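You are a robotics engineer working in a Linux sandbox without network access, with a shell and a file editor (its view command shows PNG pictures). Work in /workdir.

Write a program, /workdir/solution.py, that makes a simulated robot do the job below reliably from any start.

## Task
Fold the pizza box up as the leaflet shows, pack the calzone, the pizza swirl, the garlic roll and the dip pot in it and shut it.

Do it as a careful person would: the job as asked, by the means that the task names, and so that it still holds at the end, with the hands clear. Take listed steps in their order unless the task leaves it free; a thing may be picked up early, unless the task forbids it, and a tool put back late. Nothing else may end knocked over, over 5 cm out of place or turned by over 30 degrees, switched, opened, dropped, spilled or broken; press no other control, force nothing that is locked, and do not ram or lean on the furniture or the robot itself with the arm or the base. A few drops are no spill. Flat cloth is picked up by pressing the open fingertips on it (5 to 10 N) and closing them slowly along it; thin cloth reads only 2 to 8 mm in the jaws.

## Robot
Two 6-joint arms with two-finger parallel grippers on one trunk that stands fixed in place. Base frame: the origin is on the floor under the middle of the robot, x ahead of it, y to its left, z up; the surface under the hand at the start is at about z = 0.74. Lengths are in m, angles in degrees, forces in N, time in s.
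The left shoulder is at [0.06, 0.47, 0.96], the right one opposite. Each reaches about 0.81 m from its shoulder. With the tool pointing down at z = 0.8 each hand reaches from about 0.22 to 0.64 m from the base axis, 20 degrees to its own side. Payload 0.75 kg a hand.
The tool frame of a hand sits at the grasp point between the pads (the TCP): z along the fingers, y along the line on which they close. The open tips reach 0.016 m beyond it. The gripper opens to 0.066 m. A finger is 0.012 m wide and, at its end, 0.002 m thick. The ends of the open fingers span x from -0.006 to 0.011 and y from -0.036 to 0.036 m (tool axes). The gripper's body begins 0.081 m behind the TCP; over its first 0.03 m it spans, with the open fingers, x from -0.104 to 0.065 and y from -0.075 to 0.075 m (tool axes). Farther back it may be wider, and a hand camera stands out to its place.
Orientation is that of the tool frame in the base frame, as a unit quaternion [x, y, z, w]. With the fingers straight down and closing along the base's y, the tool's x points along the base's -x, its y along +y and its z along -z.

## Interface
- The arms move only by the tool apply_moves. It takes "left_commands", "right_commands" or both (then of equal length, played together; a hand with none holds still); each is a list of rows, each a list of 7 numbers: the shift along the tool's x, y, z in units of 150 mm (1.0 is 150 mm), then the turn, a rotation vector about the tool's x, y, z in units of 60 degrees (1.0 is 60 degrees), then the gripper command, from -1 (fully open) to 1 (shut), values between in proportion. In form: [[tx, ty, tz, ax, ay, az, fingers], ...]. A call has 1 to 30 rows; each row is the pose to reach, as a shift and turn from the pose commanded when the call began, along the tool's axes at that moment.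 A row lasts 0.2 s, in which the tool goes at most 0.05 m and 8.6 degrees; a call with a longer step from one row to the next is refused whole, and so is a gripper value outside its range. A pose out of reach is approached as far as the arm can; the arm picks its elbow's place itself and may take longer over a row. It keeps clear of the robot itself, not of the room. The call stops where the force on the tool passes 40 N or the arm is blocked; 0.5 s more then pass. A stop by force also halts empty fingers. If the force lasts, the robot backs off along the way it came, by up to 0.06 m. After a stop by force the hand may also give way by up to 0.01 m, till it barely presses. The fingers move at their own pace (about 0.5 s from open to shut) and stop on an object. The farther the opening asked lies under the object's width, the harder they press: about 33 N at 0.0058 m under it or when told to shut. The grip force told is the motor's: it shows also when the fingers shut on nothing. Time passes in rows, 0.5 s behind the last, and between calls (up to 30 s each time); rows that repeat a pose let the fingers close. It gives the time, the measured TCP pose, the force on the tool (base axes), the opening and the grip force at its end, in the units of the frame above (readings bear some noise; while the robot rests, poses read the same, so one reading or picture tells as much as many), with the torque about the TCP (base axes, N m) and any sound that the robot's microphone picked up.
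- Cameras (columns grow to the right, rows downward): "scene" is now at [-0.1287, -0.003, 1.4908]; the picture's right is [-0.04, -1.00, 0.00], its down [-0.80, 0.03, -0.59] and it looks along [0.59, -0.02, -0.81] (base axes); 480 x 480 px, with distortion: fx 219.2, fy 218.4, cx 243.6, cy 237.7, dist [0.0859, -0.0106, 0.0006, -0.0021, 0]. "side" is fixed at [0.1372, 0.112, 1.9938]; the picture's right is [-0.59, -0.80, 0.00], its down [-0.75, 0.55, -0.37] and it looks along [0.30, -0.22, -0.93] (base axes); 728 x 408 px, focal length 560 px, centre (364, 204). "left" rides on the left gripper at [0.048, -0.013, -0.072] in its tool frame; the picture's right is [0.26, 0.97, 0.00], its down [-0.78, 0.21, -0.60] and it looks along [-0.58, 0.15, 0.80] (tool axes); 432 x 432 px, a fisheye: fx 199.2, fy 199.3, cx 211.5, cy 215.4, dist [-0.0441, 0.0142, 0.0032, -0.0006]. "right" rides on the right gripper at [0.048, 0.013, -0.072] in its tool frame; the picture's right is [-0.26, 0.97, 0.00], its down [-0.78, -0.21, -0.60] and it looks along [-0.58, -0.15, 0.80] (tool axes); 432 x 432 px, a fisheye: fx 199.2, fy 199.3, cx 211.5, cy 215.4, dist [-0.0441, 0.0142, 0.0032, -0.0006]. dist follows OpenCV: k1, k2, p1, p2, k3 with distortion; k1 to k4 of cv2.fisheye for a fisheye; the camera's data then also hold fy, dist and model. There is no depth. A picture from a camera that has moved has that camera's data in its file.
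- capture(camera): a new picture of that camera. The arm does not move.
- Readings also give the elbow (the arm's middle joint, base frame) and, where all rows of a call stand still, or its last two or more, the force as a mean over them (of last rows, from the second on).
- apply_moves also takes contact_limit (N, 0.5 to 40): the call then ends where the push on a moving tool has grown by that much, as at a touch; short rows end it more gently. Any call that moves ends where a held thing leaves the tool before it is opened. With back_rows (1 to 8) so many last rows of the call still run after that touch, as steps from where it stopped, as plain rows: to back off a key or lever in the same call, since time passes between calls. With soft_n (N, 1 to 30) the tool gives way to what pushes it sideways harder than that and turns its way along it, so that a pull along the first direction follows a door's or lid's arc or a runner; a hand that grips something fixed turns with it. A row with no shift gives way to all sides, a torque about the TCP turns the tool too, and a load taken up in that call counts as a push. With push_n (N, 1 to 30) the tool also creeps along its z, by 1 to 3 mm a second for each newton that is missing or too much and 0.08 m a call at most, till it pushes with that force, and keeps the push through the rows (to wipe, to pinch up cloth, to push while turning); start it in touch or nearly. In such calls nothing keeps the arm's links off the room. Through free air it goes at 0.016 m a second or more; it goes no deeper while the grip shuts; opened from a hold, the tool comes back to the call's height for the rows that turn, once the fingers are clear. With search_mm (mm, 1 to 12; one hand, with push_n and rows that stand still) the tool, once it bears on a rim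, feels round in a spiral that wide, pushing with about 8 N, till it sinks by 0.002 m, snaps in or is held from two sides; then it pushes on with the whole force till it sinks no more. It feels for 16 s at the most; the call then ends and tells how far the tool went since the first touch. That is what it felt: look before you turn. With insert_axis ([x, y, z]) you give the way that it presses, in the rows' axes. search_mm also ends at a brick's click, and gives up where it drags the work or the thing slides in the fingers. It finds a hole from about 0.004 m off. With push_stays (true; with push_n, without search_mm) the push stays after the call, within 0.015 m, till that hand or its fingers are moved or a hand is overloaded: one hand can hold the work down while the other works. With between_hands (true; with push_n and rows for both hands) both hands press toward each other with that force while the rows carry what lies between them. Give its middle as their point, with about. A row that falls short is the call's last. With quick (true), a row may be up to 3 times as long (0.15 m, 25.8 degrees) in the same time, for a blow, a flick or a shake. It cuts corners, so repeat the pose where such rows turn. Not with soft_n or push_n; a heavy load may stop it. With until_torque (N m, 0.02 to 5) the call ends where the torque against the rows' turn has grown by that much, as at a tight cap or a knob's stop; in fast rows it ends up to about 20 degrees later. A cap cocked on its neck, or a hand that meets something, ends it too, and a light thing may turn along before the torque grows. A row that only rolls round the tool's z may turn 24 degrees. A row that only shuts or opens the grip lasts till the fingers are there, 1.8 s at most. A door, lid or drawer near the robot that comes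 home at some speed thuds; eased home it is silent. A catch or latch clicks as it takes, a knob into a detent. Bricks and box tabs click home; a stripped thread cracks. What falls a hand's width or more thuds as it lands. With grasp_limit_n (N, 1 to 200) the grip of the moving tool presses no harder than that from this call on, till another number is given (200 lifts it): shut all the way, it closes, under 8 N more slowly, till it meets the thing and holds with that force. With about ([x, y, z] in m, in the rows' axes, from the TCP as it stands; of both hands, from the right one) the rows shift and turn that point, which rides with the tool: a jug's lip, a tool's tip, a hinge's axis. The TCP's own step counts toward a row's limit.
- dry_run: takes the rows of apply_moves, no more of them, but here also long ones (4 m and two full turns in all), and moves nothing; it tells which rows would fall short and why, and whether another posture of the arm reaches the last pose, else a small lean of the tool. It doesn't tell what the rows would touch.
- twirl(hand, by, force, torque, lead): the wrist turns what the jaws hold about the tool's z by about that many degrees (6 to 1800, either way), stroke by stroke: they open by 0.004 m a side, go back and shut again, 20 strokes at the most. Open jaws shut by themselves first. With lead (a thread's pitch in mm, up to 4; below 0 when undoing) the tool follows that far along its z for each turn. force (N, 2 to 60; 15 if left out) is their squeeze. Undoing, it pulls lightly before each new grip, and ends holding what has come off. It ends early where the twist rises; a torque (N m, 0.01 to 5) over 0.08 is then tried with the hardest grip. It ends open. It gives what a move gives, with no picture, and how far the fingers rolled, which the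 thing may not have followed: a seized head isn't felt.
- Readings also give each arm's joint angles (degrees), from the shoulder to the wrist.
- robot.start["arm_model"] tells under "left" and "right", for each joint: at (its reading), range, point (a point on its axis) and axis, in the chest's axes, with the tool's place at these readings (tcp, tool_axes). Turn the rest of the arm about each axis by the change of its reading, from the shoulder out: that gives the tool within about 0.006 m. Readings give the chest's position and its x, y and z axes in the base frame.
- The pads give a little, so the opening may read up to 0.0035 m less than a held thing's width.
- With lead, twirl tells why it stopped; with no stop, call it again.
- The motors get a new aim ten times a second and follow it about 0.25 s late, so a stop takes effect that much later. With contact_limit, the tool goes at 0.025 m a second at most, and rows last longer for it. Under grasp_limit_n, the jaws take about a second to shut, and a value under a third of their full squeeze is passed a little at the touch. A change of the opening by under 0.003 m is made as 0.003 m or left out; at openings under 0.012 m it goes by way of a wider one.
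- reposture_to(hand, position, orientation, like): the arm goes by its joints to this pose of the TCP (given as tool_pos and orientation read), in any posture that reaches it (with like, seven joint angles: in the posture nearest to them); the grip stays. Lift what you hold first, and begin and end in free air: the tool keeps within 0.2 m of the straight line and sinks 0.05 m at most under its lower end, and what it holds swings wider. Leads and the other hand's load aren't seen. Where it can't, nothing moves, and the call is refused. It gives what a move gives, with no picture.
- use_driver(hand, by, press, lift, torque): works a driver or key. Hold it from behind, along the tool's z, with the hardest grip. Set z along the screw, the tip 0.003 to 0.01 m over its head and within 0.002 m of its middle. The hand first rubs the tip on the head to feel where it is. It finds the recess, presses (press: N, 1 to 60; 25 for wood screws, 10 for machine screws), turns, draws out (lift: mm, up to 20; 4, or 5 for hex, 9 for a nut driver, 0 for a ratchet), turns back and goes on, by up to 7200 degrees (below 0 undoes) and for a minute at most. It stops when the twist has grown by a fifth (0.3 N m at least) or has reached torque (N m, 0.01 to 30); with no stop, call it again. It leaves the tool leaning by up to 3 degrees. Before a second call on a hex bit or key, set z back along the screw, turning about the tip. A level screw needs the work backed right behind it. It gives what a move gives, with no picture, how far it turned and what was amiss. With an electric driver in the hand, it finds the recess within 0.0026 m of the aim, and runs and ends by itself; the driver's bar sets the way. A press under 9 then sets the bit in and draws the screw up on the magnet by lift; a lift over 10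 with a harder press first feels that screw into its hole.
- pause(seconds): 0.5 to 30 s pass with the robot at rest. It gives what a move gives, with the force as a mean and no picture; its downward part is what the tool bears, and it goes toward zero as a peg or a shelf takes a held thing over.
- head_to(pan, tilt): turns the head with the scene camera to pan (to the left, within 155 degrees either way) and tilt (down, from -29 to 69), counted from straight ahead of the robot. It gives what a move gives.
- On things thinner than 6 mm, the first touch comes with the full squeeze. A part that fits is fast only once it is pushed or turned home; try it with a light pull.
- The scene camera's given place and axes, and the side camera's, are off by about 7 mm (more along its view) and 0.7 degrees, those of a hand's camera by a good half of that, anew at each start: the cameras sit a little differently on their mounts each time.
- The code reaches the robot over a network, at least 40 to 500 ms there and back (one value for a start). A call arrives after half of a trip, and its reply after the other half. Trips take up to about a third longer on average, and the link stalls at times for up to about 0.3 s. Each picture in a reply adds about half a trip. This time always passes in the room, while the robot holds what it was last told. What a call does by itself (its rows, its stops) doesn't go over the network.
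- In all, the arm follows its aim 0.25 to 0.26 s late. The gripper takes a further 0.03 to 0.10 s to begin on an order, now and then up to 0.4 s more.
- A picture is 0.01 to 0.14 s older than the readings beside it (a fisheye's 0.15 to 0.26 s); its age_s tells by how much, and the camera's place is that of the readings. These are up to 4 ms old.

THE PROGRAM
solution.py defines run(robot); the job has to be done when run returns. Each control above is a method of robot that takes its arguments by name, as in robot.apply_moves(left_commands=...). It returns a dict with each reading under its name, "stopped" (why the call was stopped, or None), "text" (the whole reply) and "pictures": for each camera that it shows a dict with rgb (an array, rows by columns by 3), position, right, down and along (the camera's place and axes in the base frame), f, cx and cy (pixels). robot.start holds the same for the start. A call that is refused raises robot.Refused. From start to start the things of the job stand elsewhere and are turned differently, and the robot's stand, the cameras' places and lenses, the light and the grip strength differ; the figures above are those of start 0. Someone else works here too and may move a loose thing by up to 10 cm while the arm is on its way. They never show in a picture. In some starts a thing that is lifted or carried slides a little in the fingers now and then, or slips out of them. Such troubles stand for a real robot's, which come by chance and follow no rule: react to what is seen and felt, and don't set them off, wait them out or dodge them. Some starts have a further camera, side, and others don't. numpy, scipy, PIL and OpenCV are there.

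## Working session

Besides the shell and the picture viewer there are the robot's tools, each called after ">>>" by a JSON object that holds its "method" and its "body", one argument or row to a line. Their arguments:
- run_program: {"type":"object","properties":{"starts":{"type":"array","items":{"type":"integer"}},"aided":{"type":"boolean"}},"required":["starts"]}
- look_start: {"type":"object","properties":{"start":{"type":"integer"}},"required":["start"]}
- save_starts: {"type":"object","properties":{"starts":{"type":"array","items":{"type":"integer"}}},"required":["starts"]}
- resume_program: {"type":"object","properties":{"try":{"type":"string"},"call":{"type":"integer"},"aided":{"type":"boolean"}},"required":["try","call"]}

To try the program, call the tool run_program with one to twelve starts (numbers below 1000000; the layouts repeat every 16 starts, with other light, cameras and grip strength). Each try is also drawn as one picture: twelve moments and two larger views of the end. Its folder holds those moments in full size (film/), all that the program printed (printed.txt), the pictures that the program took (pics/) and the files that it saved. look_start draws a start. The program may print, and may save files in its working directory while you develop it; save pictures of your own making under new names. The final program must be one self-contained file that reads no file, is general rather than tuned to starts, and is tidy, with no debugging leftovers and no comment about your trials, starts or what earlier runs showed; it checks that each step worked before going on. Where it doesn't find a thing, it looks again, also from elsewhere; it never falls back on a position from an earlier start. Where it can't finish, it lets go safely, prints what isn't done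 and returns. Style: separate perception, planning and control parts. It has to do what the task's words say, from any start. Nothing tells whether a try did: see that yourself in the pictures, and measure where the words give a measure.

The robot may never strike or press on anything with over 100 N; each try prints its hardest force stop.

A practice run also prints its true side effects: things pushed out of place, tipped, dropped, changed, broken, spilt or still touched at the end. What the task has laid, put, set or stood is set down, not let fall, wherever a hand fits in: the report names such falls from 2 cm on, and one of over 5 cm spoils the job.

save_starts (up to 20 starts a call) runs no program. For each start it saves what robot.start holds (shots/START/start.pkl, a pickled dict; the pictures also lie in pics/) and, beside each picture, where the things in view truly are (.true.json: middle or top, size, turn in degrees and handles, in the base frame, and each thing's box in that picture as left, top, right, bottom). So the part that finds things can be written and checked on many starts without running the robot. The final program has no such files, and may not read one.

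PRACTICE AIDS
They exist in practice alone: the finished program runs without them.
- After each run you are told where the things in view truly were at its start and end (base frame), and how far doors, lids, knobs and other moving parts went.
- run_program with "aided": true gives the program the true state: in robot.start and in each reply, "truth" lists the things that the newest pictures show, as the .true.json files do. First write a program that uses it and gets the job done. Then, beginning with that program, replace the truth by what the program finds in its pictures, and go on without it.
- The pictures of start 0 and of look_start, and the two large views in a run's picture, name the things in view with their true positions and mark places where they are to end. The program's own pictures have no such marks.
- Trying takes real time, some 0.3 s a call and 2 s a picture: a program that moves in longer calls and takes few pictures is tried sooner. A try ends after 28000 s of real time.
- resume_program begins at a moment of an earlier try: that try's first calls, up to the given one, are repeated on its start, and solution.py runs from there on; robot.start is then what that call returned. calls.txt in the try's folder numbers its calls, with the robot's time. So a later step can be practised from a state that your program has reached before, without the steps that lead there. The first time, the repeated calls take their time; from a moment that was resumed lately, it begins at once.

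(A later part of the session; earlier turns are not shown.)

View /tmp/m.png

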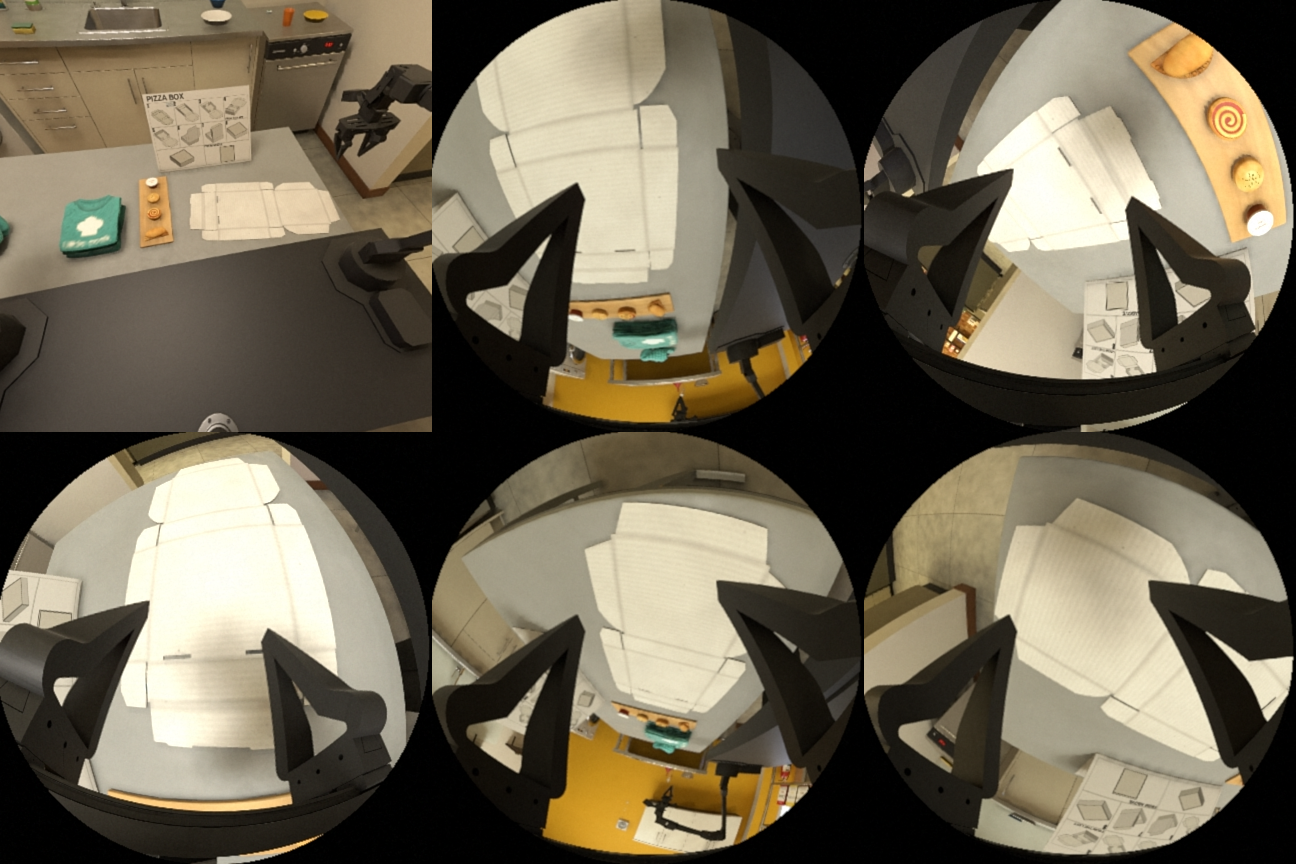

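```bash
cd /workdir; wc -l src/*.py; cat src/geometry.py src/box.py
```

```text
   13 src/aided.py
   85 src/box.py
   79 src/calib.py
  241 src/control.py
  120 src/geometry.py
   49 src/harness.py
  159 src/skills.py
   91 src/steps.py
  237 src/vision.py
 1074 total
import math
from dataclasses import dataclass, field, replace

import cv2
import numpy as np
from scipy.ndimage import map_coordinates
from scipy.spatial.transform import Rotation

# ---------------------------------------------------------------------------
# Geometry. Lengths are in millimetres, angles in degrees, forces in newtons.
# ---------------------------------------------------------------------------

X, Y, Z = np.eye(3)
TABLE = 740.0


class Failure(Exception):
    """A step that could not be completed."""


def sin(angle):
    return math.sin(math.radians(angle))


def cos(angle):
    return math.cos(math.radians(angle))


def atan2(y, x):
    return math.degrees(math.atan2(y, x))


def norm(vector):
    return float(np.linalg.norm(vector))


def unit(vector):
    return np.asarray(vector, float) / norm(vector)


def turn(vector):
    """Rotation matrix of a rotation vector."""
    angle = math.sqrt(vector[0] ** 2 + vector[1] ** 2 + vector[2] ** 2)
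    if angle < 1e-12:
        return np.eye(3)
    x, y, z = vector[0] / angle, vector[1] / angle, vector[2] / angle
    cross = np.array([[0, -z, y], [z, 0, -x], [-y, x, 0]])
    return np.eye(3) + sin(angle) * cross + (1 - cos(angle)) * cross @ cross


def turn_vector(matrix):
    return Rotation.from_matrix(matrix).as_rotvec(degrees=True)


class Frame:
    """A rigid placement: axes as the columns of R, origin p."""

    def __init__(self, R=None, p=None):
        self.R = np.eye(3) if R is None else np.asarray(R, float)
        self.p = np.zeros(3) if p is None else np.asarray(p, float)

    def __matmul__(self, other):
        return Frame(self.R @ other.R, self.R @ other.p + self.p)

    def __call__(self, points):
        return np.asarray(points, float) @ self.R.T + self.p

    def inverse(self):
        return Frame(self.R.T, -self.R.T @ self.p)

    def shifted(self, shift):
        return Frame(self.R, self.p + shift)

    @staticmethod
    def about(point, vector):
        R = turn(vector)
        return Frame(R, point - R @ point)


class Kinematics:
    """Forward and inverse kinematics of one arm."""

    JOINTS = [0, 1, 3, 4, 5, 6]

    def __init__(self, model, chest):
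        self.at = np.array(model["at"])[self.JOINTS]
        self.limits = np.array(model["range"])[self.JOINTS]
        self.points = chest(1000 * np.array(model["point"])[self.JOINTS])
        self.axes = np.array([unit(a) for a in np.array(model["axis"])[self.JOINTS]]) @ chest.R.T
        axes = Rotation.from_matrix(np.array(model["tool_axes"]).T).as_matrix()
        self.tool = chest @ Frame(axes, 1000 * np.array(model["tcp"]))

    def chain(self, q):
        """The tool's frame, and each joint's place and axis."""
        frame, points, axes = Frame(), [], []
        for point, axis, angle in zip(self.points, self.axes, q - self.at):
            points.append(frame(point))
            axes.append(frame.R @ axis)
            frame = frame @ Frame.about(point, axis * angle)
        return frame @ self.tool, np.array(points), np.array(axes)

    def forward(self, q):
        return self.chain(q)[0]

    def jacobian(self, q):
        """The tool's frame and its change per radian of each joint (metres, radians)."""
        tool, points, axes = self.chain(q)
        return tool, np.vstack([np.cross(axes, (tool.p - points) / 1000).T, axes.T])

    def inverse(self, goal, q):
        """Joint angles near q for this tool frame, and whether they reach it."""
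        for _ in range(40):
            tool, J = self.jacobian(q)
            error = np.r_[(goal.p - tool.p) / 1000, np.radians(turn_vector(goal.R @ tool.R.T))]
            if norm(error) < 2e-6:
                break
            step = np.linalg.solve(J.T @ J + 1e-6 * np.eye(6), J.T @ error)
            step *= min(1, 0.3 / np.abs(step).max())
            q = np.clip(q + np.degrees(step), *self.limits.T)
        return q, norm(error) < 5e-4
from geometry import *

# ---------------------------------------------------------------------------
# The box. Its frame has its origin on the table under the middle of the base,
# x towards the far side wall and y towards the front wall.
# ---------------------------------------------------------------------------

CARD = 3.0
SPRING_BACK = 17.0


def mirrored(outline):
    return [(-x, y) for x, y in outline][::-1]


def symmetric(half):
    return half + mirrored(half)


@dataclass
class Panel:
    """A panel of the flat blank: where it hinges, which way and how far it extends, its outline."""

    parent: str | None
    hinge: tuple
    outward: tuple
    length: float
    outline: list


def blank_panels():
    side = [(91.5, -93), (139.6, -93), (139.6, 93), (91.5, 93)]
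    front_ear = [(94.3, 93), (138.2, 93), (138.2, 133), (128, 152), (94.3, 152)]
    back_ear = [(94.3, -147), (128, -147), (138.2, -129), (138.2, -93), (94.3, -93)]
    wing = [(86.2, -321), (126, -306), (126, -193), (120, -178), (112, -166), (103, -156.5), (94, -151), (86.2, -149)]
    inner = [(87.5, 151.3), (87, 198.5), (67, 198.5), (66, 201.2), (35, 201.2), (34, 198.5)]
    panels = {
        "base": Panel(None, (0, 0), (1, 0), 0, symmetric([(91.5, -96.5), (91.5, 96.5)])),
        "front wall": Panel("base", (0, 96.5), (0, 1), 48.2, symmetric([(92.5, 96.5), (92.5, 144.7)])),
        "wall top": Panel("front wall", (0, 144.7), (0, 1), 6.6, symmetric([(89, 144.7), (89, 151.3)])),
        "inner wall": Panel("wall top", (0, 151.3), (0, 1), 47.2, symmetric(inner)),
        "back wall": Panel("base", (0, -96.5), (0, -1), 47.5, symmetric([(91.5, -144), (91.5, -96.5)])),
        "lid": Panel("back wall", (0, -144), (0, -1), 184, symmetric([(86.2, -328), (86.2, -144)])),
        "flap": Panel("lid", (0, -328), (0, -1), 39, symmetric([(69, -367), (81, -328)])),
    }
    for end, s, shape in (("far", 1, list), ("near", -1, mirrored)):
        panels[f"{end} side"] = Panel("base", (s * 91.5, 0), (s, 0), 48.1, shape(side))
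        panels[f"{end} front ear"] = Panel(f"{end} side", (s * 116, 93), (0, 1), 59, shape(front_ear))
        panels[f"{end} back ear"] = Panel(f"{end} side", (s * 116, -93), (0, -1), 54, shape(back_ear))
        panels[f"{end} wing"] = Panel("lid", (s * 86.2, -250), (s, 0), 39.8, shape(wing))
    return panels


PANELS = blank_panels()


@dataclass
class Box:
    """Where the box is and how far each crease is folded."""

    frame: Frame
    angles: dict = field(default_factory=lambda: {name: 0.0 for name in PANELS if name != "base"})

    def placements(self):
        """For each panel, the frame that carries points of the flat blank to their present places."""
        frames = {"base": self.frame}
        for name, panel in PANELS.items():
            if panel.parent:
                axis = np.array([panel.outward[1], -panel.outward[0], 0.0])
                frames[name] = frames[panel.parent] @ Frame.about(np.array([*panel.hinge, CARD / 2]), axis * self.angles[name])
        return frames

    def crease(self, name):
        """Frame in the middle of a crease: x along the unfolded panel, z off its parent's inner face."""
        panel = PANELS[name]
        outward = np.array([*panel.outward, 0.0])
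        local = Frame(np.c_[outward, np.cross(Z, outward), Z], [*panel.hinge, CARD / 2])
        return self.placements()[panel.parent] @ local

    def folded(self, **angles):
        return Box(self.frame, {**self.angles, **{name.replace("_", " "): a for name, a in angles.items()}})

    @property
    def yaw(self):
        return atan2(self.frame.R[1, 0], self.frame.R[0, 0])
```

```bash
cd /workdir; cat src/vision.py src/calib.py
```

```text
from box import *

# ---------------------------------------------------------------------------
# Perception: pictures, and the box's edges in them
# ---------------------------------------------------------------------------


def stated_frame(picture):
    axes = Rotation.from_matrix(np.array([picture[key] for key in ("right", "down", "along")]).T).as_matrix()
    return Frame(axes, 1000 * np.array(picture["position"]))


def nudge(values):
    """A small correction from three shifts and three turns."""
    return Frame(turn(values[3:6]), values[:3])


class View:
    """A picture and its camera's frame: x to the right, y down, z along the line of sight."""

    def __init__(self, picture, frame):
        self.picture, self.frame = picture, frame
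        self.rgb = np.asarray(picture["rgb"], np.float32)
        grey = self.rgb.mean(2)
        dark = cv2.morphologyEx(np.uint8(grey < 0.38 * np.percentile(grey, 92)), cv2.MORPH_OPEN, np.ones((5, 5)))
        self.usable = 1.0 - cv2.dilate(dark, np.ones((7, 7)))
        self.shade = np.log(self.rgb @ np.float32([0, 0.35, 0.65]) + 20)
        self.slopes = {}

    def project(self, points, frame=None):
        frame, lens = frame or self.frame, self.picture
        x, y, z = np.moveaxis((points - frame.p) @ frame.R, -1, 0)
        k = list(lens.get("dist", [])) + [0] * 5
        if lens.get("model") == "fisheye":
            radius = np.hypot(x, y) + 1e-9
            angle = np.minimum(np.arctan2(radius, z), 1.7)
            a2 = angle * angle
            scale = angle * (1 + a2 * (k[0] + a2 * (k[1] + a2 * (k[2] + a2 * k[3])))) / radius
            x, y = x * scale, y * scale
        else:
            x, y = x / np.maximum(z, 1), y / np.maximum(z, 1)
            r2 = np.minimum(x * x + y * y, 4)
            scale = 1 + r2 * (k[0] + r2 * (k[1] + r2 * k[4]))
            x, y = (x * scale + 2 * k[2] * x * y + k[3] * (r2 + 2 * x * x),
                    y * scale + 2 * k[3] * x * y + k[2] * (r2 + 2 * y * y))
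        return np.stack([lens["f"] * x + lens["cx"], lens.get("fy", lens["f"]) * y + lens["cy"]], -1)

    @staticmethod
    def at(image, pixels):
        """The image's values at a two-dimensional array of pixels; zero outside it."""
        return cv2.remap(image.astype(np.float32, copy=False), pixels.astype(np.float32), None, cv2.INTER_LINEAR)

    def darkening(self, pixels, normals, blur):
        """How fast the picture darkens along the normals, and how fast it changes across them."""
        if blur not in self.slopes:
            smooth = cv2.GaussianBlur(self.shade, (0, 0), blur)
            self.slopes[blur] = np.dstack([g * self.usable * blur for g in np.gradient(smooth)[::-1]])
        slope = self.at(self.slopes[blur], pixels)
        return (-slope[..., 0] * normals[..., 0] - slope[..., 1] * normals[..., 1],
                np.abs(slope[..., 0] * normals[..., 1] - slope[..., 1] * normals[..., 0]))

    def from_above(self, xs, ys, height=0.0):
        """A level plane as seen in this picture, x along the rows: colours, and where they can be used."""
        pixels = self.project(np.stack(np.meshgrid(xs, ys, [TABLE + height], indexing="ij"), -1)[:, :, 0])
        return self.at(self.rgb, pixels), self.at(self.usable, pixels) > 0.99


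def inside(outline, points):
    """Which of the points lie within a polygon."""
    a = np.asarray(outline, float)
    b = np.roll(a, -1, 0)
    x, y = points[..., :1], points[..., 1:2]
    crossing = a[:, 0] + (y - a[:, 1]) * (b[:, 0] - a[:, 0]) / (b[:, 1] - a[:, 1] + 1e-12)
    return (((a[:, 1] > y) != (b[:, 1] > y)) & (x < crossing)).sum(-1) % 2 == 1


def outline_samples(spacing=5.0):
    """Points round every panel of the blank, with their panel, outward direction and crease, if on one."""
    samples = []
    for name, panel in PANELS.items():
        joined = {other: other for other in PANELS if PANELS[other].parent == name}
        joined |= {panel.parent: name} if panel.parent else {}
        corners = np.array(panel.outline, float)
        for a, b in zip(corners, np.roll(corners, -1, 0)):
            count = int(norm(b - a) / spacing)
            for point in np.linspace(a, b, 2 * count + 1)[1::2]:
                out = unit([b[1] - a[1], a[0] - b[0]])
                out = -out if inside(corners, point + 0.5 * out) else out
                crease = [c for other, c in joined.items() if inside(PANELS[other].outline, point + 0.5 * out)]
                samples.append((name, [*point, 0], [*out, 0], crease[0] if crease else ""))
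    return [np.array(column) for column in zip(*samples)]


class Edges:
    """The box's edges that a camera can see, each on that face of its panel which is turned to the camera."""

    PANEL, POINT, OUT, CREASE = outline_samples()

    def __init__(self, box, view, panels=PANELS):
        frames, eye = box.placements(), view.frame.p
        folded = [""] + [name for name, angle in box.angles.items() if angle > 50]
        chosen = np.isin(self.PANEL, list(panels)) & np.isin(self.CREASE, folded)
        self.panel, self.flat, out = self.PANEL[chosen], self.POINT[chosen], self.OUT[chosen]
        self.cut = self.CREASE[chosen] == ""
        for name in panels:
            inner, mine = frames[name].inverse()(eye)[2] > CARD / 2, self.panel == name
            self.flat[mine, 2] = CARD if inner else 0
            self.flat[mine & ~self.cut] += out[mine & ~self.cut] * (-CARD / 2 if inner else CARD / 4)
        points = self.points(box)
        pixels = view.project(points)
        along = view.project(self.points(box, np.cross(out, Z))) - pixels
        normals = along[:, ::-1] * [1, -1] / (np.linalg.norm(along, axis=1, keepdims=True) + 1e-9)
        outward = view.project(self.points(box, out)) - pixels
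        self.normals = normals * np.where((normals * outward).sum(1, keepdims=True) < 0, -1, 1)
        self.scale = np.linalg.norm(along, axis=1)
        seen = self.scale > 0.08
        for name, frame in frames.items():
            start, ends = frame.inverse()(eye) - Z * CARD / 2, frame.inverse()(points) - Z * CARD / 2
            behind = np.flatnonzero((start[2] * ends[:, 2] < 0) & (self.panel != name))
            share = start[2] / (start[2] - ends[behind, 2:])
            seen[behind] &= ~inside(PANELS[name].outline, start + share * (ends[behind] - start))
        self.keep(seen)

    def keep(self, chosen):
        for key in ("panel", "flat", "cut", "normals", "scale"):
            setattr(self, key, getattr(self, key)[chosen])
        return self

    def points(self, box, offset=0.0):
        frames, flat = box.placements(), self.flat + offset
        points = np.empty_like(flat)
        for name in set(self.panel):
            points[self.panel == name] = frames[name](flat[self.panel == name])
        return points

    def evidence(self, view, pixels, blur, spin=0.0):
        """From 0 to 1, how well the picture shows each edge at these pixels (one row per guess)."""
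        along, across = view.darkening(pixels, self.normals @ turn(Z * spin)[:2, :2], blur)
        strength = np.maximum(np.where(self.cut, along, 0.7 * np.abs(along)) - across, 0)
        return strength / (strength + 0.03)

    def match(self, view, pixels, reach):
        """Where each edge is found within `reach` pixels, and whether it is found at all."""
        offsets = np.arange(-reach - 0.5, reach + 0.6, 0.5)
        rows = pixels[None] + offsets[:, None, None] * self.normals
        along, across = view.darkening(rows, self.normals, 0.8)
        strength = np.where(self.cut, along, np.abs(along))
        peaks = (strength[1:-1] >= strength[:-2]) & (strength[1:-1] > strength[2:]) & (strength > across)[1:-1]
        merit = peaks * np.minimum(strength[1:-1], 0.08) * np.exp(-(offsets[1:-1, None] / reach) ** 2)
        best, column = 1 + merit.argmax(0), np.arange(len(pixels))
        before, peak, after = (strength[best + i, column] for i in (-1, 0, 1))
        shift = offsets[best] + 0.25 * (before - after) / np.minimum(before - 2 * peak + after, -1e-9)
        found = (merit.max(0) > 0) & (peak > 0.012)
        return pixels + np.where(found, shift, 0)[:, None] * self.normals, found


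def solve(residuals, start, spread, rounds=4, centre=None, softness=0.6):
    """Robust Gauss-Newton on pixel residuals, with a prior of the given spread about `centre`."""
    values, spread = np.array(start, float), np.asarray(spread, float)
    centre = np.array(start if centre is None else centre, float)
    for _ in range(rounds):
        errors = residuals(values)
        J = np.stack([(residuals(values + step) - errors) * 1e3 for step in np.diag(spread) * 1e-3], 1)
        change = np.zeros(len(values))
        for _ in range(6):
            weights = 1 / (1 + ((errors + J @ change) / softness) ** 2)
            change = -np.linalg.solve(J.T @ (J * weights[:, None]) + np.eye(len(values)),
                                      J.T @ (weights * errors) + (values - centre) / spread)
        values = values + change * spread
    return values


def search_place(box, views, reach, spin, step):
    """The box moved to where its edges fit best, within `reach` millimetres and `spin` degrees."""
    grid = np.arange(-reach, reach + step / 2, step)
    shifts = np.stack(np.meshgrid(grid, grid, [0]), -1).reshape(-1, 1, 3)
    turns = np.linspace(-spin, spin, 1 + 2 * math.ceil(spin / step * 2.5))
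    scores, pivot = np.zeros((len(turns), len(shifts))), None
    for view in views:
        edges = Edges(box, view)
        if len(edges.panel):
            edges.keep(slice(None, None, 1 + len(edges.panel) // 220))
            points, blur = edges.points(box), max(1.0, round(0.7 * step * np.median(edges.scale)))
            pivot = points.mean(0) if pivot is None else pivot
            for i, angle in enumerate(turns):
                pixels = view.project(Frame.about(pivot, Z * angle)(points) + shifts)
                scores[i] += edges.evidence(view, pixels, blur, angle).sum(1)
    if pivot is None:
        return box
    i, j = np.unravel_index(scores.argmax(), scores.shape)
    return replace(box, frame=(Frame.about(pivot, Z * turns[i]) @ box.frame).shifted(shifts[j, 0]))


def refine(box, views, creases=(), reaches=(4, 2.5, 1.5)):
    """The box with its place and the named creases fitted to the edges nearby."""
    def changed(values):
        angles = {name: box.angles[name] + value for name, value in zip(creases, values[3:])}
        return Box(box.frame @ Frame(turn(Z * values[2]), [*values[:2], 0]), {**box.angles, **angles})

    def residuals(values):
        guess = changed(values)
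        return np.concatenate([((view.project(edges.points(guess)) - found) * edges.normals).sum(1)
                               for view, edges, found in matches])

    values = np.zeros(3 + len(creases))
    for reach in reaches:
        matches = [(view, *matched(changed(values), view, reach)) for view in views]
        values = solve(residuals, values, [10, 10, 3] + [4] * len(creases), 2, 0 * values, reach / 3)
    return changed(values)


def matched(box, view, reach):
    """The box's edges that are found in a view, and the pixels where they are."""
    edges = Edges(box, view)
    if not len(edges.panel):
        return edges, np.zeros((0, 2))
    pixels, found = edges.match(view, view.project(edges.points(box)), reach)
    return edges.keep(found), pixels[found]


def support(box, views, panels=PANELS):
    """How many points of these panels' cut edges are in sight, and the share of them that the pictures confirm."""
    hits = [np.zeros(0, bool)]
    for view in views:
        edges = Edges(box, view, panels)
        if edges.cut.any():
            pixels = view.project(edges.keep(edges.cut).points(box))
            hits.append(edges.match(view, pixels, 1.5)[1][view.at(view.usable, pixels[None])[0] > 0.99])
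    hits = np.concatenate(hits)
    return len(hits), hits.sum() / max(len(hits), 1)


def find_blank(view):
    """The flat blank, wherever it lies in front of the robot."""
    guesses = [search_place(Box(Frame(turn(Z * yaw), [380, -170, TABLE])), [view], 220, 15, 10) for yaw in (-30, 0, 30)]
    fits = [refine(search_place(guess, [view], 12, 4, 3), [view], reaches=(2.5, 1.5)) for guess in guesses]
    return max(fits, key=lambda box: np.prod(support(box, [view])))
from vision import *

# ---------------------------------------------------------------------------
# Perception: calibration of the arms and the cameras on the flat blank
# ---------------------------------------------------------------------------


@dataclass
class Shot:
    """A hand camera's picture, with the joint readings and the camera's stated place in the tool frame."""

    picture: dict
    kin: Kinematics
    joints: np.ndarray
    seat: Frame

    def frame(self, zero, mount):
        return self.kin.forward(self.joints + zero) @ self.seat @ mount


def resect(view, box, spread, reaches=(5, 3, 2, 1.5)):
    """Move a view's camera to where the box's edges fit its picture."""
    stated, values = view.frame, np.zeros(6)
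    for reach in reaches:
        edges, found = matched(box, view, reach)
        points = edges.points(box)
        values = solve(lambda v: ((view.project(points, stated @ nudge(v)) - found) * edges.normals).sum(1),
                       values, spread, 2, 0 * values, reach / 3)
        view.frame = stated @ nudge(values)


def align_with_blank(view, blank):
    """Put a roughly placed camera where it must be relative to the blank; tells how well the edges then fit."""
    best, stated = (0.0, view.frame), view.frame
    for lift in (0, 15, -15):
        view.frame = stated.shifted(Z * lift)
        apparent = search_place(search_place(blank, [view], 54, 9, 6), [view], 6, 2, 2)
        view.frame = blank.frame @ apparent.frame.inverse() @ view.frame
        resect(view, blank, [15] * 3 + [4] * 3, (8, 6, 4, 3, 2, 1.5))
        count, share = support(blank, [view])
        best = max(best, (share * (count > 120), view.frame), key=lambda fit: fit[0])
        if best[0] > 0.85:
            break
    view.frame = best[1]
    return best[0]


def calibrate(shots, blank):
    """Joint zeros and camera mount of each arm, the blank's place and the share of pictures that agree.

    `shots` holds a list of shots for each arm.
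    """
    every = [(12 * i + 3, shot) for i, arm_shots in enumerate(shots) for shot in arm_shots]
    views = [View(shot.picture, shot.frame(np.zeros(6), Frame())) for _, shot in every]
    aligned = [align_with_blank(view, blank) > 0.6 for view in views]
    spread = [30, 30, 3] + ([2, 1.2, 1.2, 4, 2, 5] + [6] * 3 + [0.5] * 3) * len(shots)

    def place(values):
        return Box(blank.frame @ Frame(turn(Z * values[2]), [*values[:2], 0]))

    def camera(values, first, shot):
        return shot.frame(values[first:first + 6], nudge(values[first + 6:first + 12]))

    def residuals(values):
        frame = place(values).frame
        return np.concatenate([((view.project(frame(edges.flat), camera(values, *key)) - found) * edges.normals).sum(1)[::3]
                               for key, view, edges, found in matches] + [[0]])

    values = np.zeros(len(spread))
    matches = [(key, view, *matched(blank, view, 1.5)) for key, view, good in zip(every, views, aligned) if good]
    for softness in (30, 5, 1.5):
        values = solve(residuals, values, spread, 2, 0 * values, softness)
    for reach in (3, 2):
        for key, view in zip(every, views):
            view.frame = camera(values, *key)
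        matches = [(key, view, *matched(place(values), view, reach)) for key, view in zip(every, views)]
        values = solve(residuals, values, spread, 2, 0 * values, 1.0)
    agreeing = np.mean([support(place(values), [view])[1] > 0.55 for view in views])
    return [(part[:6], nudge(part[6:])) for part in values[3:].reshape(-1, 12)], place(values), agreeing
```

```bash
cd /workdir; cat src/control.py src/skills.py
```

```text
from calib import *

# ---------------------------------------------------------------------------
# Control: the arms
# ---------------------------------------------------------------------------

STRICT = True
OPEN = 66.0
TIP_X, TIP_Z = 2.5, 16.0
JOINT_STIFFNESS = np.array([58, 345, 295, 13, 48, 10.0])
JOINT_FRICTION = np.array([0.25, 0.15, 0.37, 0.3, 0.22, 0.3])


def fingertip(side=0, width=0.0):
    """The end of a finger's inner face in the tool frame; side 0 is between the two."""
    return np.array([TIP_X, side * width / 2, TIP_Z])


@dataclass
class Aim:
    """A tool frame, a jaw opening, and the wrench to exert there (about the TCP, N and N m)."""

    frame: Frame
    width: float
    wrench: np.ndarray = field(default_factory=lambda: np.zeros(6))

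    @staticmethod
    def tip_at(point, R, width, side=0, force=(0, 0, 0)):
        lever = R @ fingertip(side, width)
        return Aim(Frame(R, point - lever), width, np.r_[force, np.cross(lever / 1000, force)])

    def shifted(self, shift):
        return Aim(self.frame.shifted(shift), self.width)

    def way_to(self, other, step, swing):
        shift, vector = other.frame.p - self.frame.p, turn_vector(other.frame.R @ self.frame.R.T)
        count = max(1, math.ceil(norm(shift) / step), math.ceil(norm(vector) / swing))
        return [Aim(Frame(turn(vector * s) @ self.frame.R, self.frame.p + shift * s),
                    self.width + (other.width - self.width) * s,
                    self.wrench + (other.wrench - self.wrench) * s)
                for s in np.arange(1, count + 1) / count]


class Arm:
    """One arm, in true coordinates.

    `zero` holds the calibrated errors of the joint readings. Commands lead the wanted joint angles
    by the friction lag of each joint and by the give that the wanted wrench causes.
    """

    def __init__(self, robot, name):
        self.robot, self.name, self.reply = robot, name, robot.start
        chest = Frame(np.array(robot.start["chest axes"]).T, 1000 * np.array(robot.start["chest position"]))
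        self.kin = Kinematics(robot.start["arm_model"][name], Frame(p=chest.p))
        self.shoulder = self.kin.points[1]
        self.zero, self.mount = np.zeros(6), Frame()
        self.seat = self.reading.inverse() @ stated_frame(robot.start["pictures"][name])
        self.sag = np.array([0, -0.35, 0, 0, 0, 0])
        self.restart(self.width)

    def restart(self, width):
        """Take the measured pose as the commanded one."""
        self.commanded = self.reading
        self.wanted = self.joints
        self.lead = np.zeros(6)
        self.aim = Aim(self.frame, width)

    def calibrate(self, zero, mount):
        self.zero, self.mount = zero, mount
        self.aim = replace(self.aim, frame=self.kin.forward(self.wanted + zero))

    def sensed(self, key):
        return self.reply[f"{self.name}_{key}"]

    @property
    def reading(self):
        return Frame(Rotation.from_quat(self.sensed("orientation")).as_matrix(),
                     1000 * np.array(self.sensed("tool_pos")))

    @property
    def joints(self):
        return self.kin.inverse(self.reading, np.array(self.sensed("joint angles"))[Kinematics.JOINTS])[0]

    @property
    def frame(self):
        return self.kin.forward(self.joints + self.zero)

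    @property
    def width(self):
        return 1000 * self.sensed("grip_width")

    @property
    def force(self):
        return np.array(self.reply.get(f"{self.name}_mean force", self.sensed("ft_force")))

    @property
    def load(self):
        """For each joint, its load relative to the usual one; only the shoulder's varies much."""
        tool, points, _ = self.kin.chain(self.wanted)
        levers = np.hypot(*(np.array([points[2], points[4], tool.p]) - self.shoulder)[:, :2].T)
        return np.array([1, levers @ [0.75, 0.85, 0.4] / 610, 1, 1, 1, 1])

    @property
    def lag(self):
        """How far each joint stays behind its command when falling and when rising."""
        load = self.load
        return self.sag * load + np.outer([-1, 1], JOINT_FRICTION + [0, 0.48 * load[1], 0, 0, 0, 0])

    def tip(self, side=0):
        return self.frame(fingertip(side, self.width))

    def solve(self, path, q=None):
        """The joint readings along a path, or None if the arm cannot follow it."""
        q, angles = (self.wanted if q is None else q) + self.zero, []
        for aim in path:
            before = q
            q, reached = self.kin.inverse(aim.frame, q)
            if not reached or np.abs(q - before).max() > 45:
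                return None
            angles.append(q - self.zero)
        return angles

    def posture(self, frame):
        """The joint readings for a tool frame with the elbow up and the wrist bent down, or None."""
        away = frame.p - 200 * frame.R[:, 2] - self.shoulder
        start = self.kin.forward(self.kin.at).p - self.shoulder
        q = np.array([self.kin.at[0] + atan2(away[1], away[0]) - atan2(start[1], start[0]), 25, 100, 0, 60, 0])
        roll = turn_vector(self.kin.forward(q).R.T @ frame.R)[2]
        for q[5] in (roll, -roll):
            found, reached = self.kin.inverse(frame, q)
            if reached:
                return found - self.zero
        return None

    def ease(self, *aims):
        """How many degrees the joints stay from their limits and from singular postures along a way."""
        path = [aims[0]]
        for aim in aims[1:]:
            path += path[-1].way_to(aim, 30, 6)
        start = self.posture(aims[0].frame)
        angles = None if start is None else self.solve(path, start)
        if angles is None:
            return -1.0
        q, (low, high) = np.array(angles), self.kin.limits.T
        return float(min((q - low).min() + 8, (high - q).min() + 8, np.abs(q[:, 4]).min(), q[:, 2].min() - 15))

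    def fly(self, aim):
        """Go to an aim through free air, joint by joint, no lower than the lower end of the way."""
        goal, start = self.posture(aim.frame), self.wanted
        if goal is None:
            raise Failure(f"the {self.name} arm cannot reach {np.round(aim.frame.p)}")
        shares = np.linspace(0, 1, 2 + int(max(np.abs(goal - start).max() / 7, norm(aim.frame.p - self.aim.frame.p) / 40)))[1:]
        angles = [start + (goal - start) * s for s in shares]
        for i, q in enumerate(angles):
            frame = self.kin.forward(q + self.zero)
            short = min(aim.frame.p[2], self.aim.frame.p[2]) - frame.p[2]
            if short > 5:
                angles[i] = self.kin.inverse(frame.shifted(Z * short), q + self.zero)[0] - self.zero
        path = [Aim(self.kin.forward(q + self.zero), aim.width) for q in angles]
        if not self.play(path, angles, 0):
            raise Failure(f"the {self.name} arm met something on its way")

    def move(self, *aims, step=25, swing=6, hold=1, **options):
        """Go through the aims on straight lines; tells whether the arm got to the end unstopped."""
        path = []
        for aim in aims:
            path += (path[-1] if path else self.aim).way_to(aim, step, swing)
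        angles = self.solve(path)
        if angles is None:
            raise Failure(f"the {self.name} arm cannot reach {np.round(aims[-1].frame.p)}")
        return self.play(path, angles, hold, **options)

    def play(self, path, angles, hold, **options):
        rows, self.travel = [], np.zeros(6)
        for aim, q in zip(path, angles):
            change, self.wanted = q - self.wanted, q
            self.travel = np.where(change * self.travel < 0, 0, self.travel) + change
            lag = np.where(change < 0, *self.lag)
            self.lead = self.lead + np.clip(np.abs(change) / 0.15, 0, 1) * (lag - self.lead)
            rows.append(self.row(aim))
        self.aim = path[-1]
        return self.send(rows + rows[-1:] * hold, **options)

    def row(self, aim):
        give = np.degrees(self.kin.jacobian(self.wanted + self.zero)[1].T @ aim.wrench / JOINT_STIFFNESS)
        return Aim(self.kin.forward(self.wanted + self.lead + give), aim.width)

    def send(self, rows, **options):
        steps = []
        for row in rows:
            steps += (steps[-1] if steps else Aim(self.commanded, row.width)).way_to(row, 48, 8.3)
        for first in range(0, len(steps), 30):
            batch, back = steps[first:first + 30], self.commanded.inverse()
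            commands = [[*(back @ row.frame).p / 150, *turn_vector((back @ row.frame).R) / 60,
                         float(np.clip(1 - 2 * row.width / OPEN, -1, 1))] for row in batch]
            self.reply = self.robot.apply_moves(**{f"{self.name}_commands": commands}, **options)
            self.commanded = batch[-1].frame
            if self.reply["stopped"]:
                self.restart(batch[-1].width)
                if STRICT: raise Failure("stopped")
                return False
            if "out of reach" in self.reply["text"] and norm(self.reading.p - self.commanded.p) > 15:
                self.restart(batch[-1].width)
                raise Failure(f"the {self.name} arm fell short")
        return True

    def settle(self, tries=2, tolerance=0.8):
        """In free air: learn the lag from the last move and nudge the joints that fell short."""
        surprise = self.lead + self.wanted - self.joints - np.where(self.travel < 0, *self.lag)
        self.sag += 0.4 * surprise / self.load * ((np.abs(self.travel) > 0.3) & (np.abs(surprise) < 2))
        self.travel = np.zeros(6)
        for _ in range(tries):
            frame = self.frame
            if norm(frame.p - self.aim.frame.p) < tolerance and norm(turn_vector(frame.R @ self.aim.frame.R.T)) < 0.4:
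                break
            short = self.wanted - self.joints
            lead = self.lead + short
            lead = np.where(short > 0, np.maximum(lead, self.lag[1]), np.minimum(lead, self.lag[0]))
            self.lead = self.lead + np.clip(np.abs(short) / 0.15, 0, 1) * (lead - self.lead)
            self.send([self.row(self.aim)] * 2)

    def rest(self):
        """Take the lead out of the command, so that the arm does not creep on while it stands."""
        self.lead = self.lag.mean(0)
        self.send([self.row(self.aim)])

    def shoot(self):
        """A picture from the hand's camera, taken at rest."""
        self.reply = self.robot.pause(seconds=0.5)
        picture = self.robot.capture(camera=self.name)["pictures"][self.name]
        return Shot(picture, self.kin, self.kin.inverse(stated_frame(picture) @ self.seat.inverse(), self.joints)[0], self.seat)

    def view(self):
        shot = self.shoot()
        return View(shot.picture, shot.frame(self.zero, self.mount))

    def reach(self, *aims, **options):
        done = self.move(*aims, **options)
        if done:
            self.settle()
        return done
from control import *
from box import *

DOWN = np.diag([-1.0, 1.0, -1.0])


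def pointing(z, y):
    z = unit(z); y = unit(y - z * (y @ z))
    return np.c_[np.cross(y, z), y, z]


class Straddle:
    """The hand astride a crease: the inner finger on the parent panel's side, the outer one on the flap's."""

    def __init__(self, arm, crease, length, outer, slant=0.0):
        self.arm, self.crease, self.length, self.outer, self.slant = arm, crease, length, outer, slant

    def orientation(self, lean):
        return self.crease.R @ turn(-Y * lean) @ turn(-X * self.slant) @ pointing(-Z, self.outer * X)

    def standing(self, inside, lean, width, height=0.0, press=0.0, push=0.0, share=0.0):
        point = self.crease([-inside, 0, CARD / 2 + height])
        aim = Aim.tip_at(point, self.orientation(lean), width, -self.outer, -Z * press * (1 - share))
        force = -push * self.crease.R[:, 0] - Z * press * share
        aim.wrench += np.r_[force, np.cross(aim.frame.R @ fingertip(self.outer, width) / 1000, force)]
        return aim

    def on_flap(self, angle, radius, lean, width, side, press=0.0):
        """One fingertip on its face of the flap (side 1 is the outer one)."""
        point = self.crease(turn(-Y * angle) @ [radius, 0, -side * CARD / 2])
        return Aim.tip_at(point, self.orientation(lean), width, side * self.outer, -Z * press)

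    def lever(self, angle, report=lambda: None):
        arm, low = self.arm, angle < 8
        reach = self.length * cos(angle) + CARD / 2 * sin(angle)
        inside = min(18, OPEN - 4 - reach)
        width = reach + inside + 4
        lean = -atan2(CARD, width) if low else -1.5
        press, push, share = 22, 4, 0.3 if angle < 3 else 0
        grip = 13 if angle < 3 else 11
        arm.reach(self.standing(inside, lean, width, 12 + self.length * sin(angle)))
        arm.reach(self.standing(inside, lean, width, 6), step=10)
        arm.move(self.standing(inside, lean, width), self.standing(inside, lean, width, -1, press, 0, share), step=3, hold=3)
        press *= np.clip(28 / max(arm.force[2], 1), 0.9, 1.6)
        floor = self.length + 1 if low else 20
        clamp = self.standing(inside, lean, width, -1, press, push, share)
        arm.move(replace(clamp, width=floor), hold=5, grasp_limit_n=grip); report()
        inside = min(inside, -self.crease.inverse()(arm.tip(-self.outer))[0])
        for lean in np.arange(0, 32.6, 2.5 if low else 4):
            press += -2.5 if norm(arm.force) > 30 else 2 if arm.force[2] < 18 else 0
            aim = self.standing(inside, lean, arm.width, -1, press, push)
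            ok = arm.move(replace(aim, width=floor), swing=1.3 if low else 2, hold=0); report()
            if not ok or arm.width < floor + 0.7:
                break
        width = min(OPEN, max(arm.width + 14, 50))
        arm.move(self.standing(inside, lean, arm.width, 1), hold=0)
        arm.move(self.standing(inside, lean, width, 2), self.standing(inside, lean / 2, width, 8), step=4, hold=0)
        arm.move(self.standing(inside, 0, width, 15 + self.length))

    def pinch(self, angle, depth, lean):
        arm, radius = self.arm, self.length - depth
        gap = lambda a: CARD + depth * sin(abs(90 + lean - a))
        around = self.on_flap(angle, radius, lean, gap(angle) + 20, -1)
        around = around.shifted(-10 * self.outer * around.frame.R[:, 1])
        arm.reach(around.shifted(-around.frame.R[:, 2] * (depth + 15)))
        arm.reach(around, step=12)
        closing = [self.on_flap(a, radius, lean, gap(a) + 4, -1) for a in np.linspace(angle, 90 + lean, 5)]
        arm.move(*closing, replace(self.on_flap(90 + lean, radius, lean, CARD, -1), width=0), hold=3, grasp_limit_n=200)

    def gripping(self, angle, depth, lean=None, press=0.0):
        """The flap between the jaws; where the tool leans less than the flap, the jaws part just enough."""
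        lean = angle - 90 if lean is None else lean
        gap = (depth + 5) * sin(angle - 90 - lean)
        aim = self.on_flap(angle, self.length - depth, lean, CARD + gap, 1, press)
        return aim if gap > 1 else replace(aim, width=0)

    def way_over(self, goal, depth):
        """From upright to the goal: in the pinch as far as the hand can lean, then under the outer fingertip."""
        way = [self.gripping(a, depth, min(a - 90, 48), (a - 85) / 16) for a in np.arange(90, min(goal, 150) + 0.1, 5)]
        if goal > 150:
            way += [self.gripping(150 + (goal - 150) * s ** 2, depth, 48 * (1 - s), 4 + 4 * s) for s in np.arange(1, 9) / 8]
        return way


def outward(arm, point, tilt, roll=0.0):
    """The tool in the arm's own plane, tilted so that it points away from the shoulder."""
    away = point - arm.shoulder
    return turn(Z * atan2(away[1], away[0])) @ turn(-Y * tilt) @ DOWN @ turn(Z * roll)


def least_tilt(arm, point, tilts=range(0, 61, 5)):
    """The smallest outward tilt with which the arm reaches the point without stretching out."""
    for tilt in tilts:
        wrist = point - outward(arm, point, tilt)[:, 2] * 216
        if norm(wrist - arm.shoulder) < 555:
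            return tilt
    raise Failure(f"the {arm.name} arm cannot reach {np.round(point)}")


def leaning(box, tilt, roll=0.0):
    """The tool leaning towards the box's front by `tilt`; unrolled, its camera is on the lower side."""
    return box.frame.R @ turn(-X * tilt) @ pointing(-Z, X) @ turn(Z * roll)


def hold_down(arm, point, R, press=10):
    arm.fly(Aim.tip_at(point + Z * 90, R, 0))
    arm.reach(Aim.tip_at(point + Z * 8, R, 0))
    arm.move(Aim.tip_at(point, R, 0), Aim.tip_at(point, R, 0, force=-Z * press), step=3, hold=2)


def lift_off(arm, height=70):
    arm.move(replace(arm.aim.shifted(Z * 3)), arm.aim.shifted(Z * height))


class EarGrip:
    """The jaws on both faces of an upright ear, the tool upright, its camera towards the ear's end."""

    HEIGHT = 33.0

    def __init__(self, box, name):
        crease = box.crease(name)
        self.up = np.sign(crease.R[2, 1])
        self.hinge = crease([0, self.up * (self.HEIGHT - 24.5), 0])
        self.out = unit(crease.R[:, 0] * [1, 1, 0])
        self.radius = PANELS[name].length - 17

    def aim(self, angle, width, roll=0.0, rise=0.0, press=0.0):
        along = turn(-Z * self.up * angle) @ self.out
        R = turn(-Z * self.up * roll) @ pointing(-Z, np.cross(along, Z))
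        return Aim.tip_at(self.hinge + along * self.radius + Z * rise, R, width, force=-Z * press)


CREASE_MOMENT = 140.0


class RollOver:
    """One fingertip behind the front wall and the other behind the inner wall, rolling both over the ears."""

    def __init__(self, box, place, parity):
        self.box, self.place, self.parity = box, place, parity

    def aim(self, wall, top, radius, tilt, width=None, share=1.0):
        """Without a given width, the jaws open just so far that the outer finger backs the front wall."""
        first = min(max(top / 2, top - 10), 90)
        at = self.box.folded(front_wall=wall, wall_top=first, inner_wall=top - first).placements()
        inner, hinge = at["inner wall"]([self.place, 151.3 + radius, 0]), at["front wall"]([self.place, 96.5, 0])
        R = leaning(self.box, tilt, 90 * self.parity)
        side = -int(np.sign(R[:, 1] @ self.box.frame.R[:, 1]))
        across, normal = -side * R[:, 1], at["front wall"].R[:, 2]
        push = at["inner wall"].R[:, 2] * CREASE_MOMENT / (radius + 3) * share
        if width is not None:
            return Aim.tip_at(inner, R, width, side, push)
        width = (hinge - inner) @ normal / (across @ normal)
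        aim = Aim.tip_at(inner, R, width, side, push)
        lever = norm(inner + across * width - hinge) if tilt > 91 - wall else 46
        lack = CREASE_MOMENT * share - np.cross(inner - hinge, push) @ self.box.frame.R[:, 0]
        force, outer = normal * max(lack, 0) / lever, hinge + at["front wall"].R[:, 1] * lever
        aim.wrench += np.r_[force, np.cross((outer - aim.frame.p) / 1000, force)]
        return aim
```

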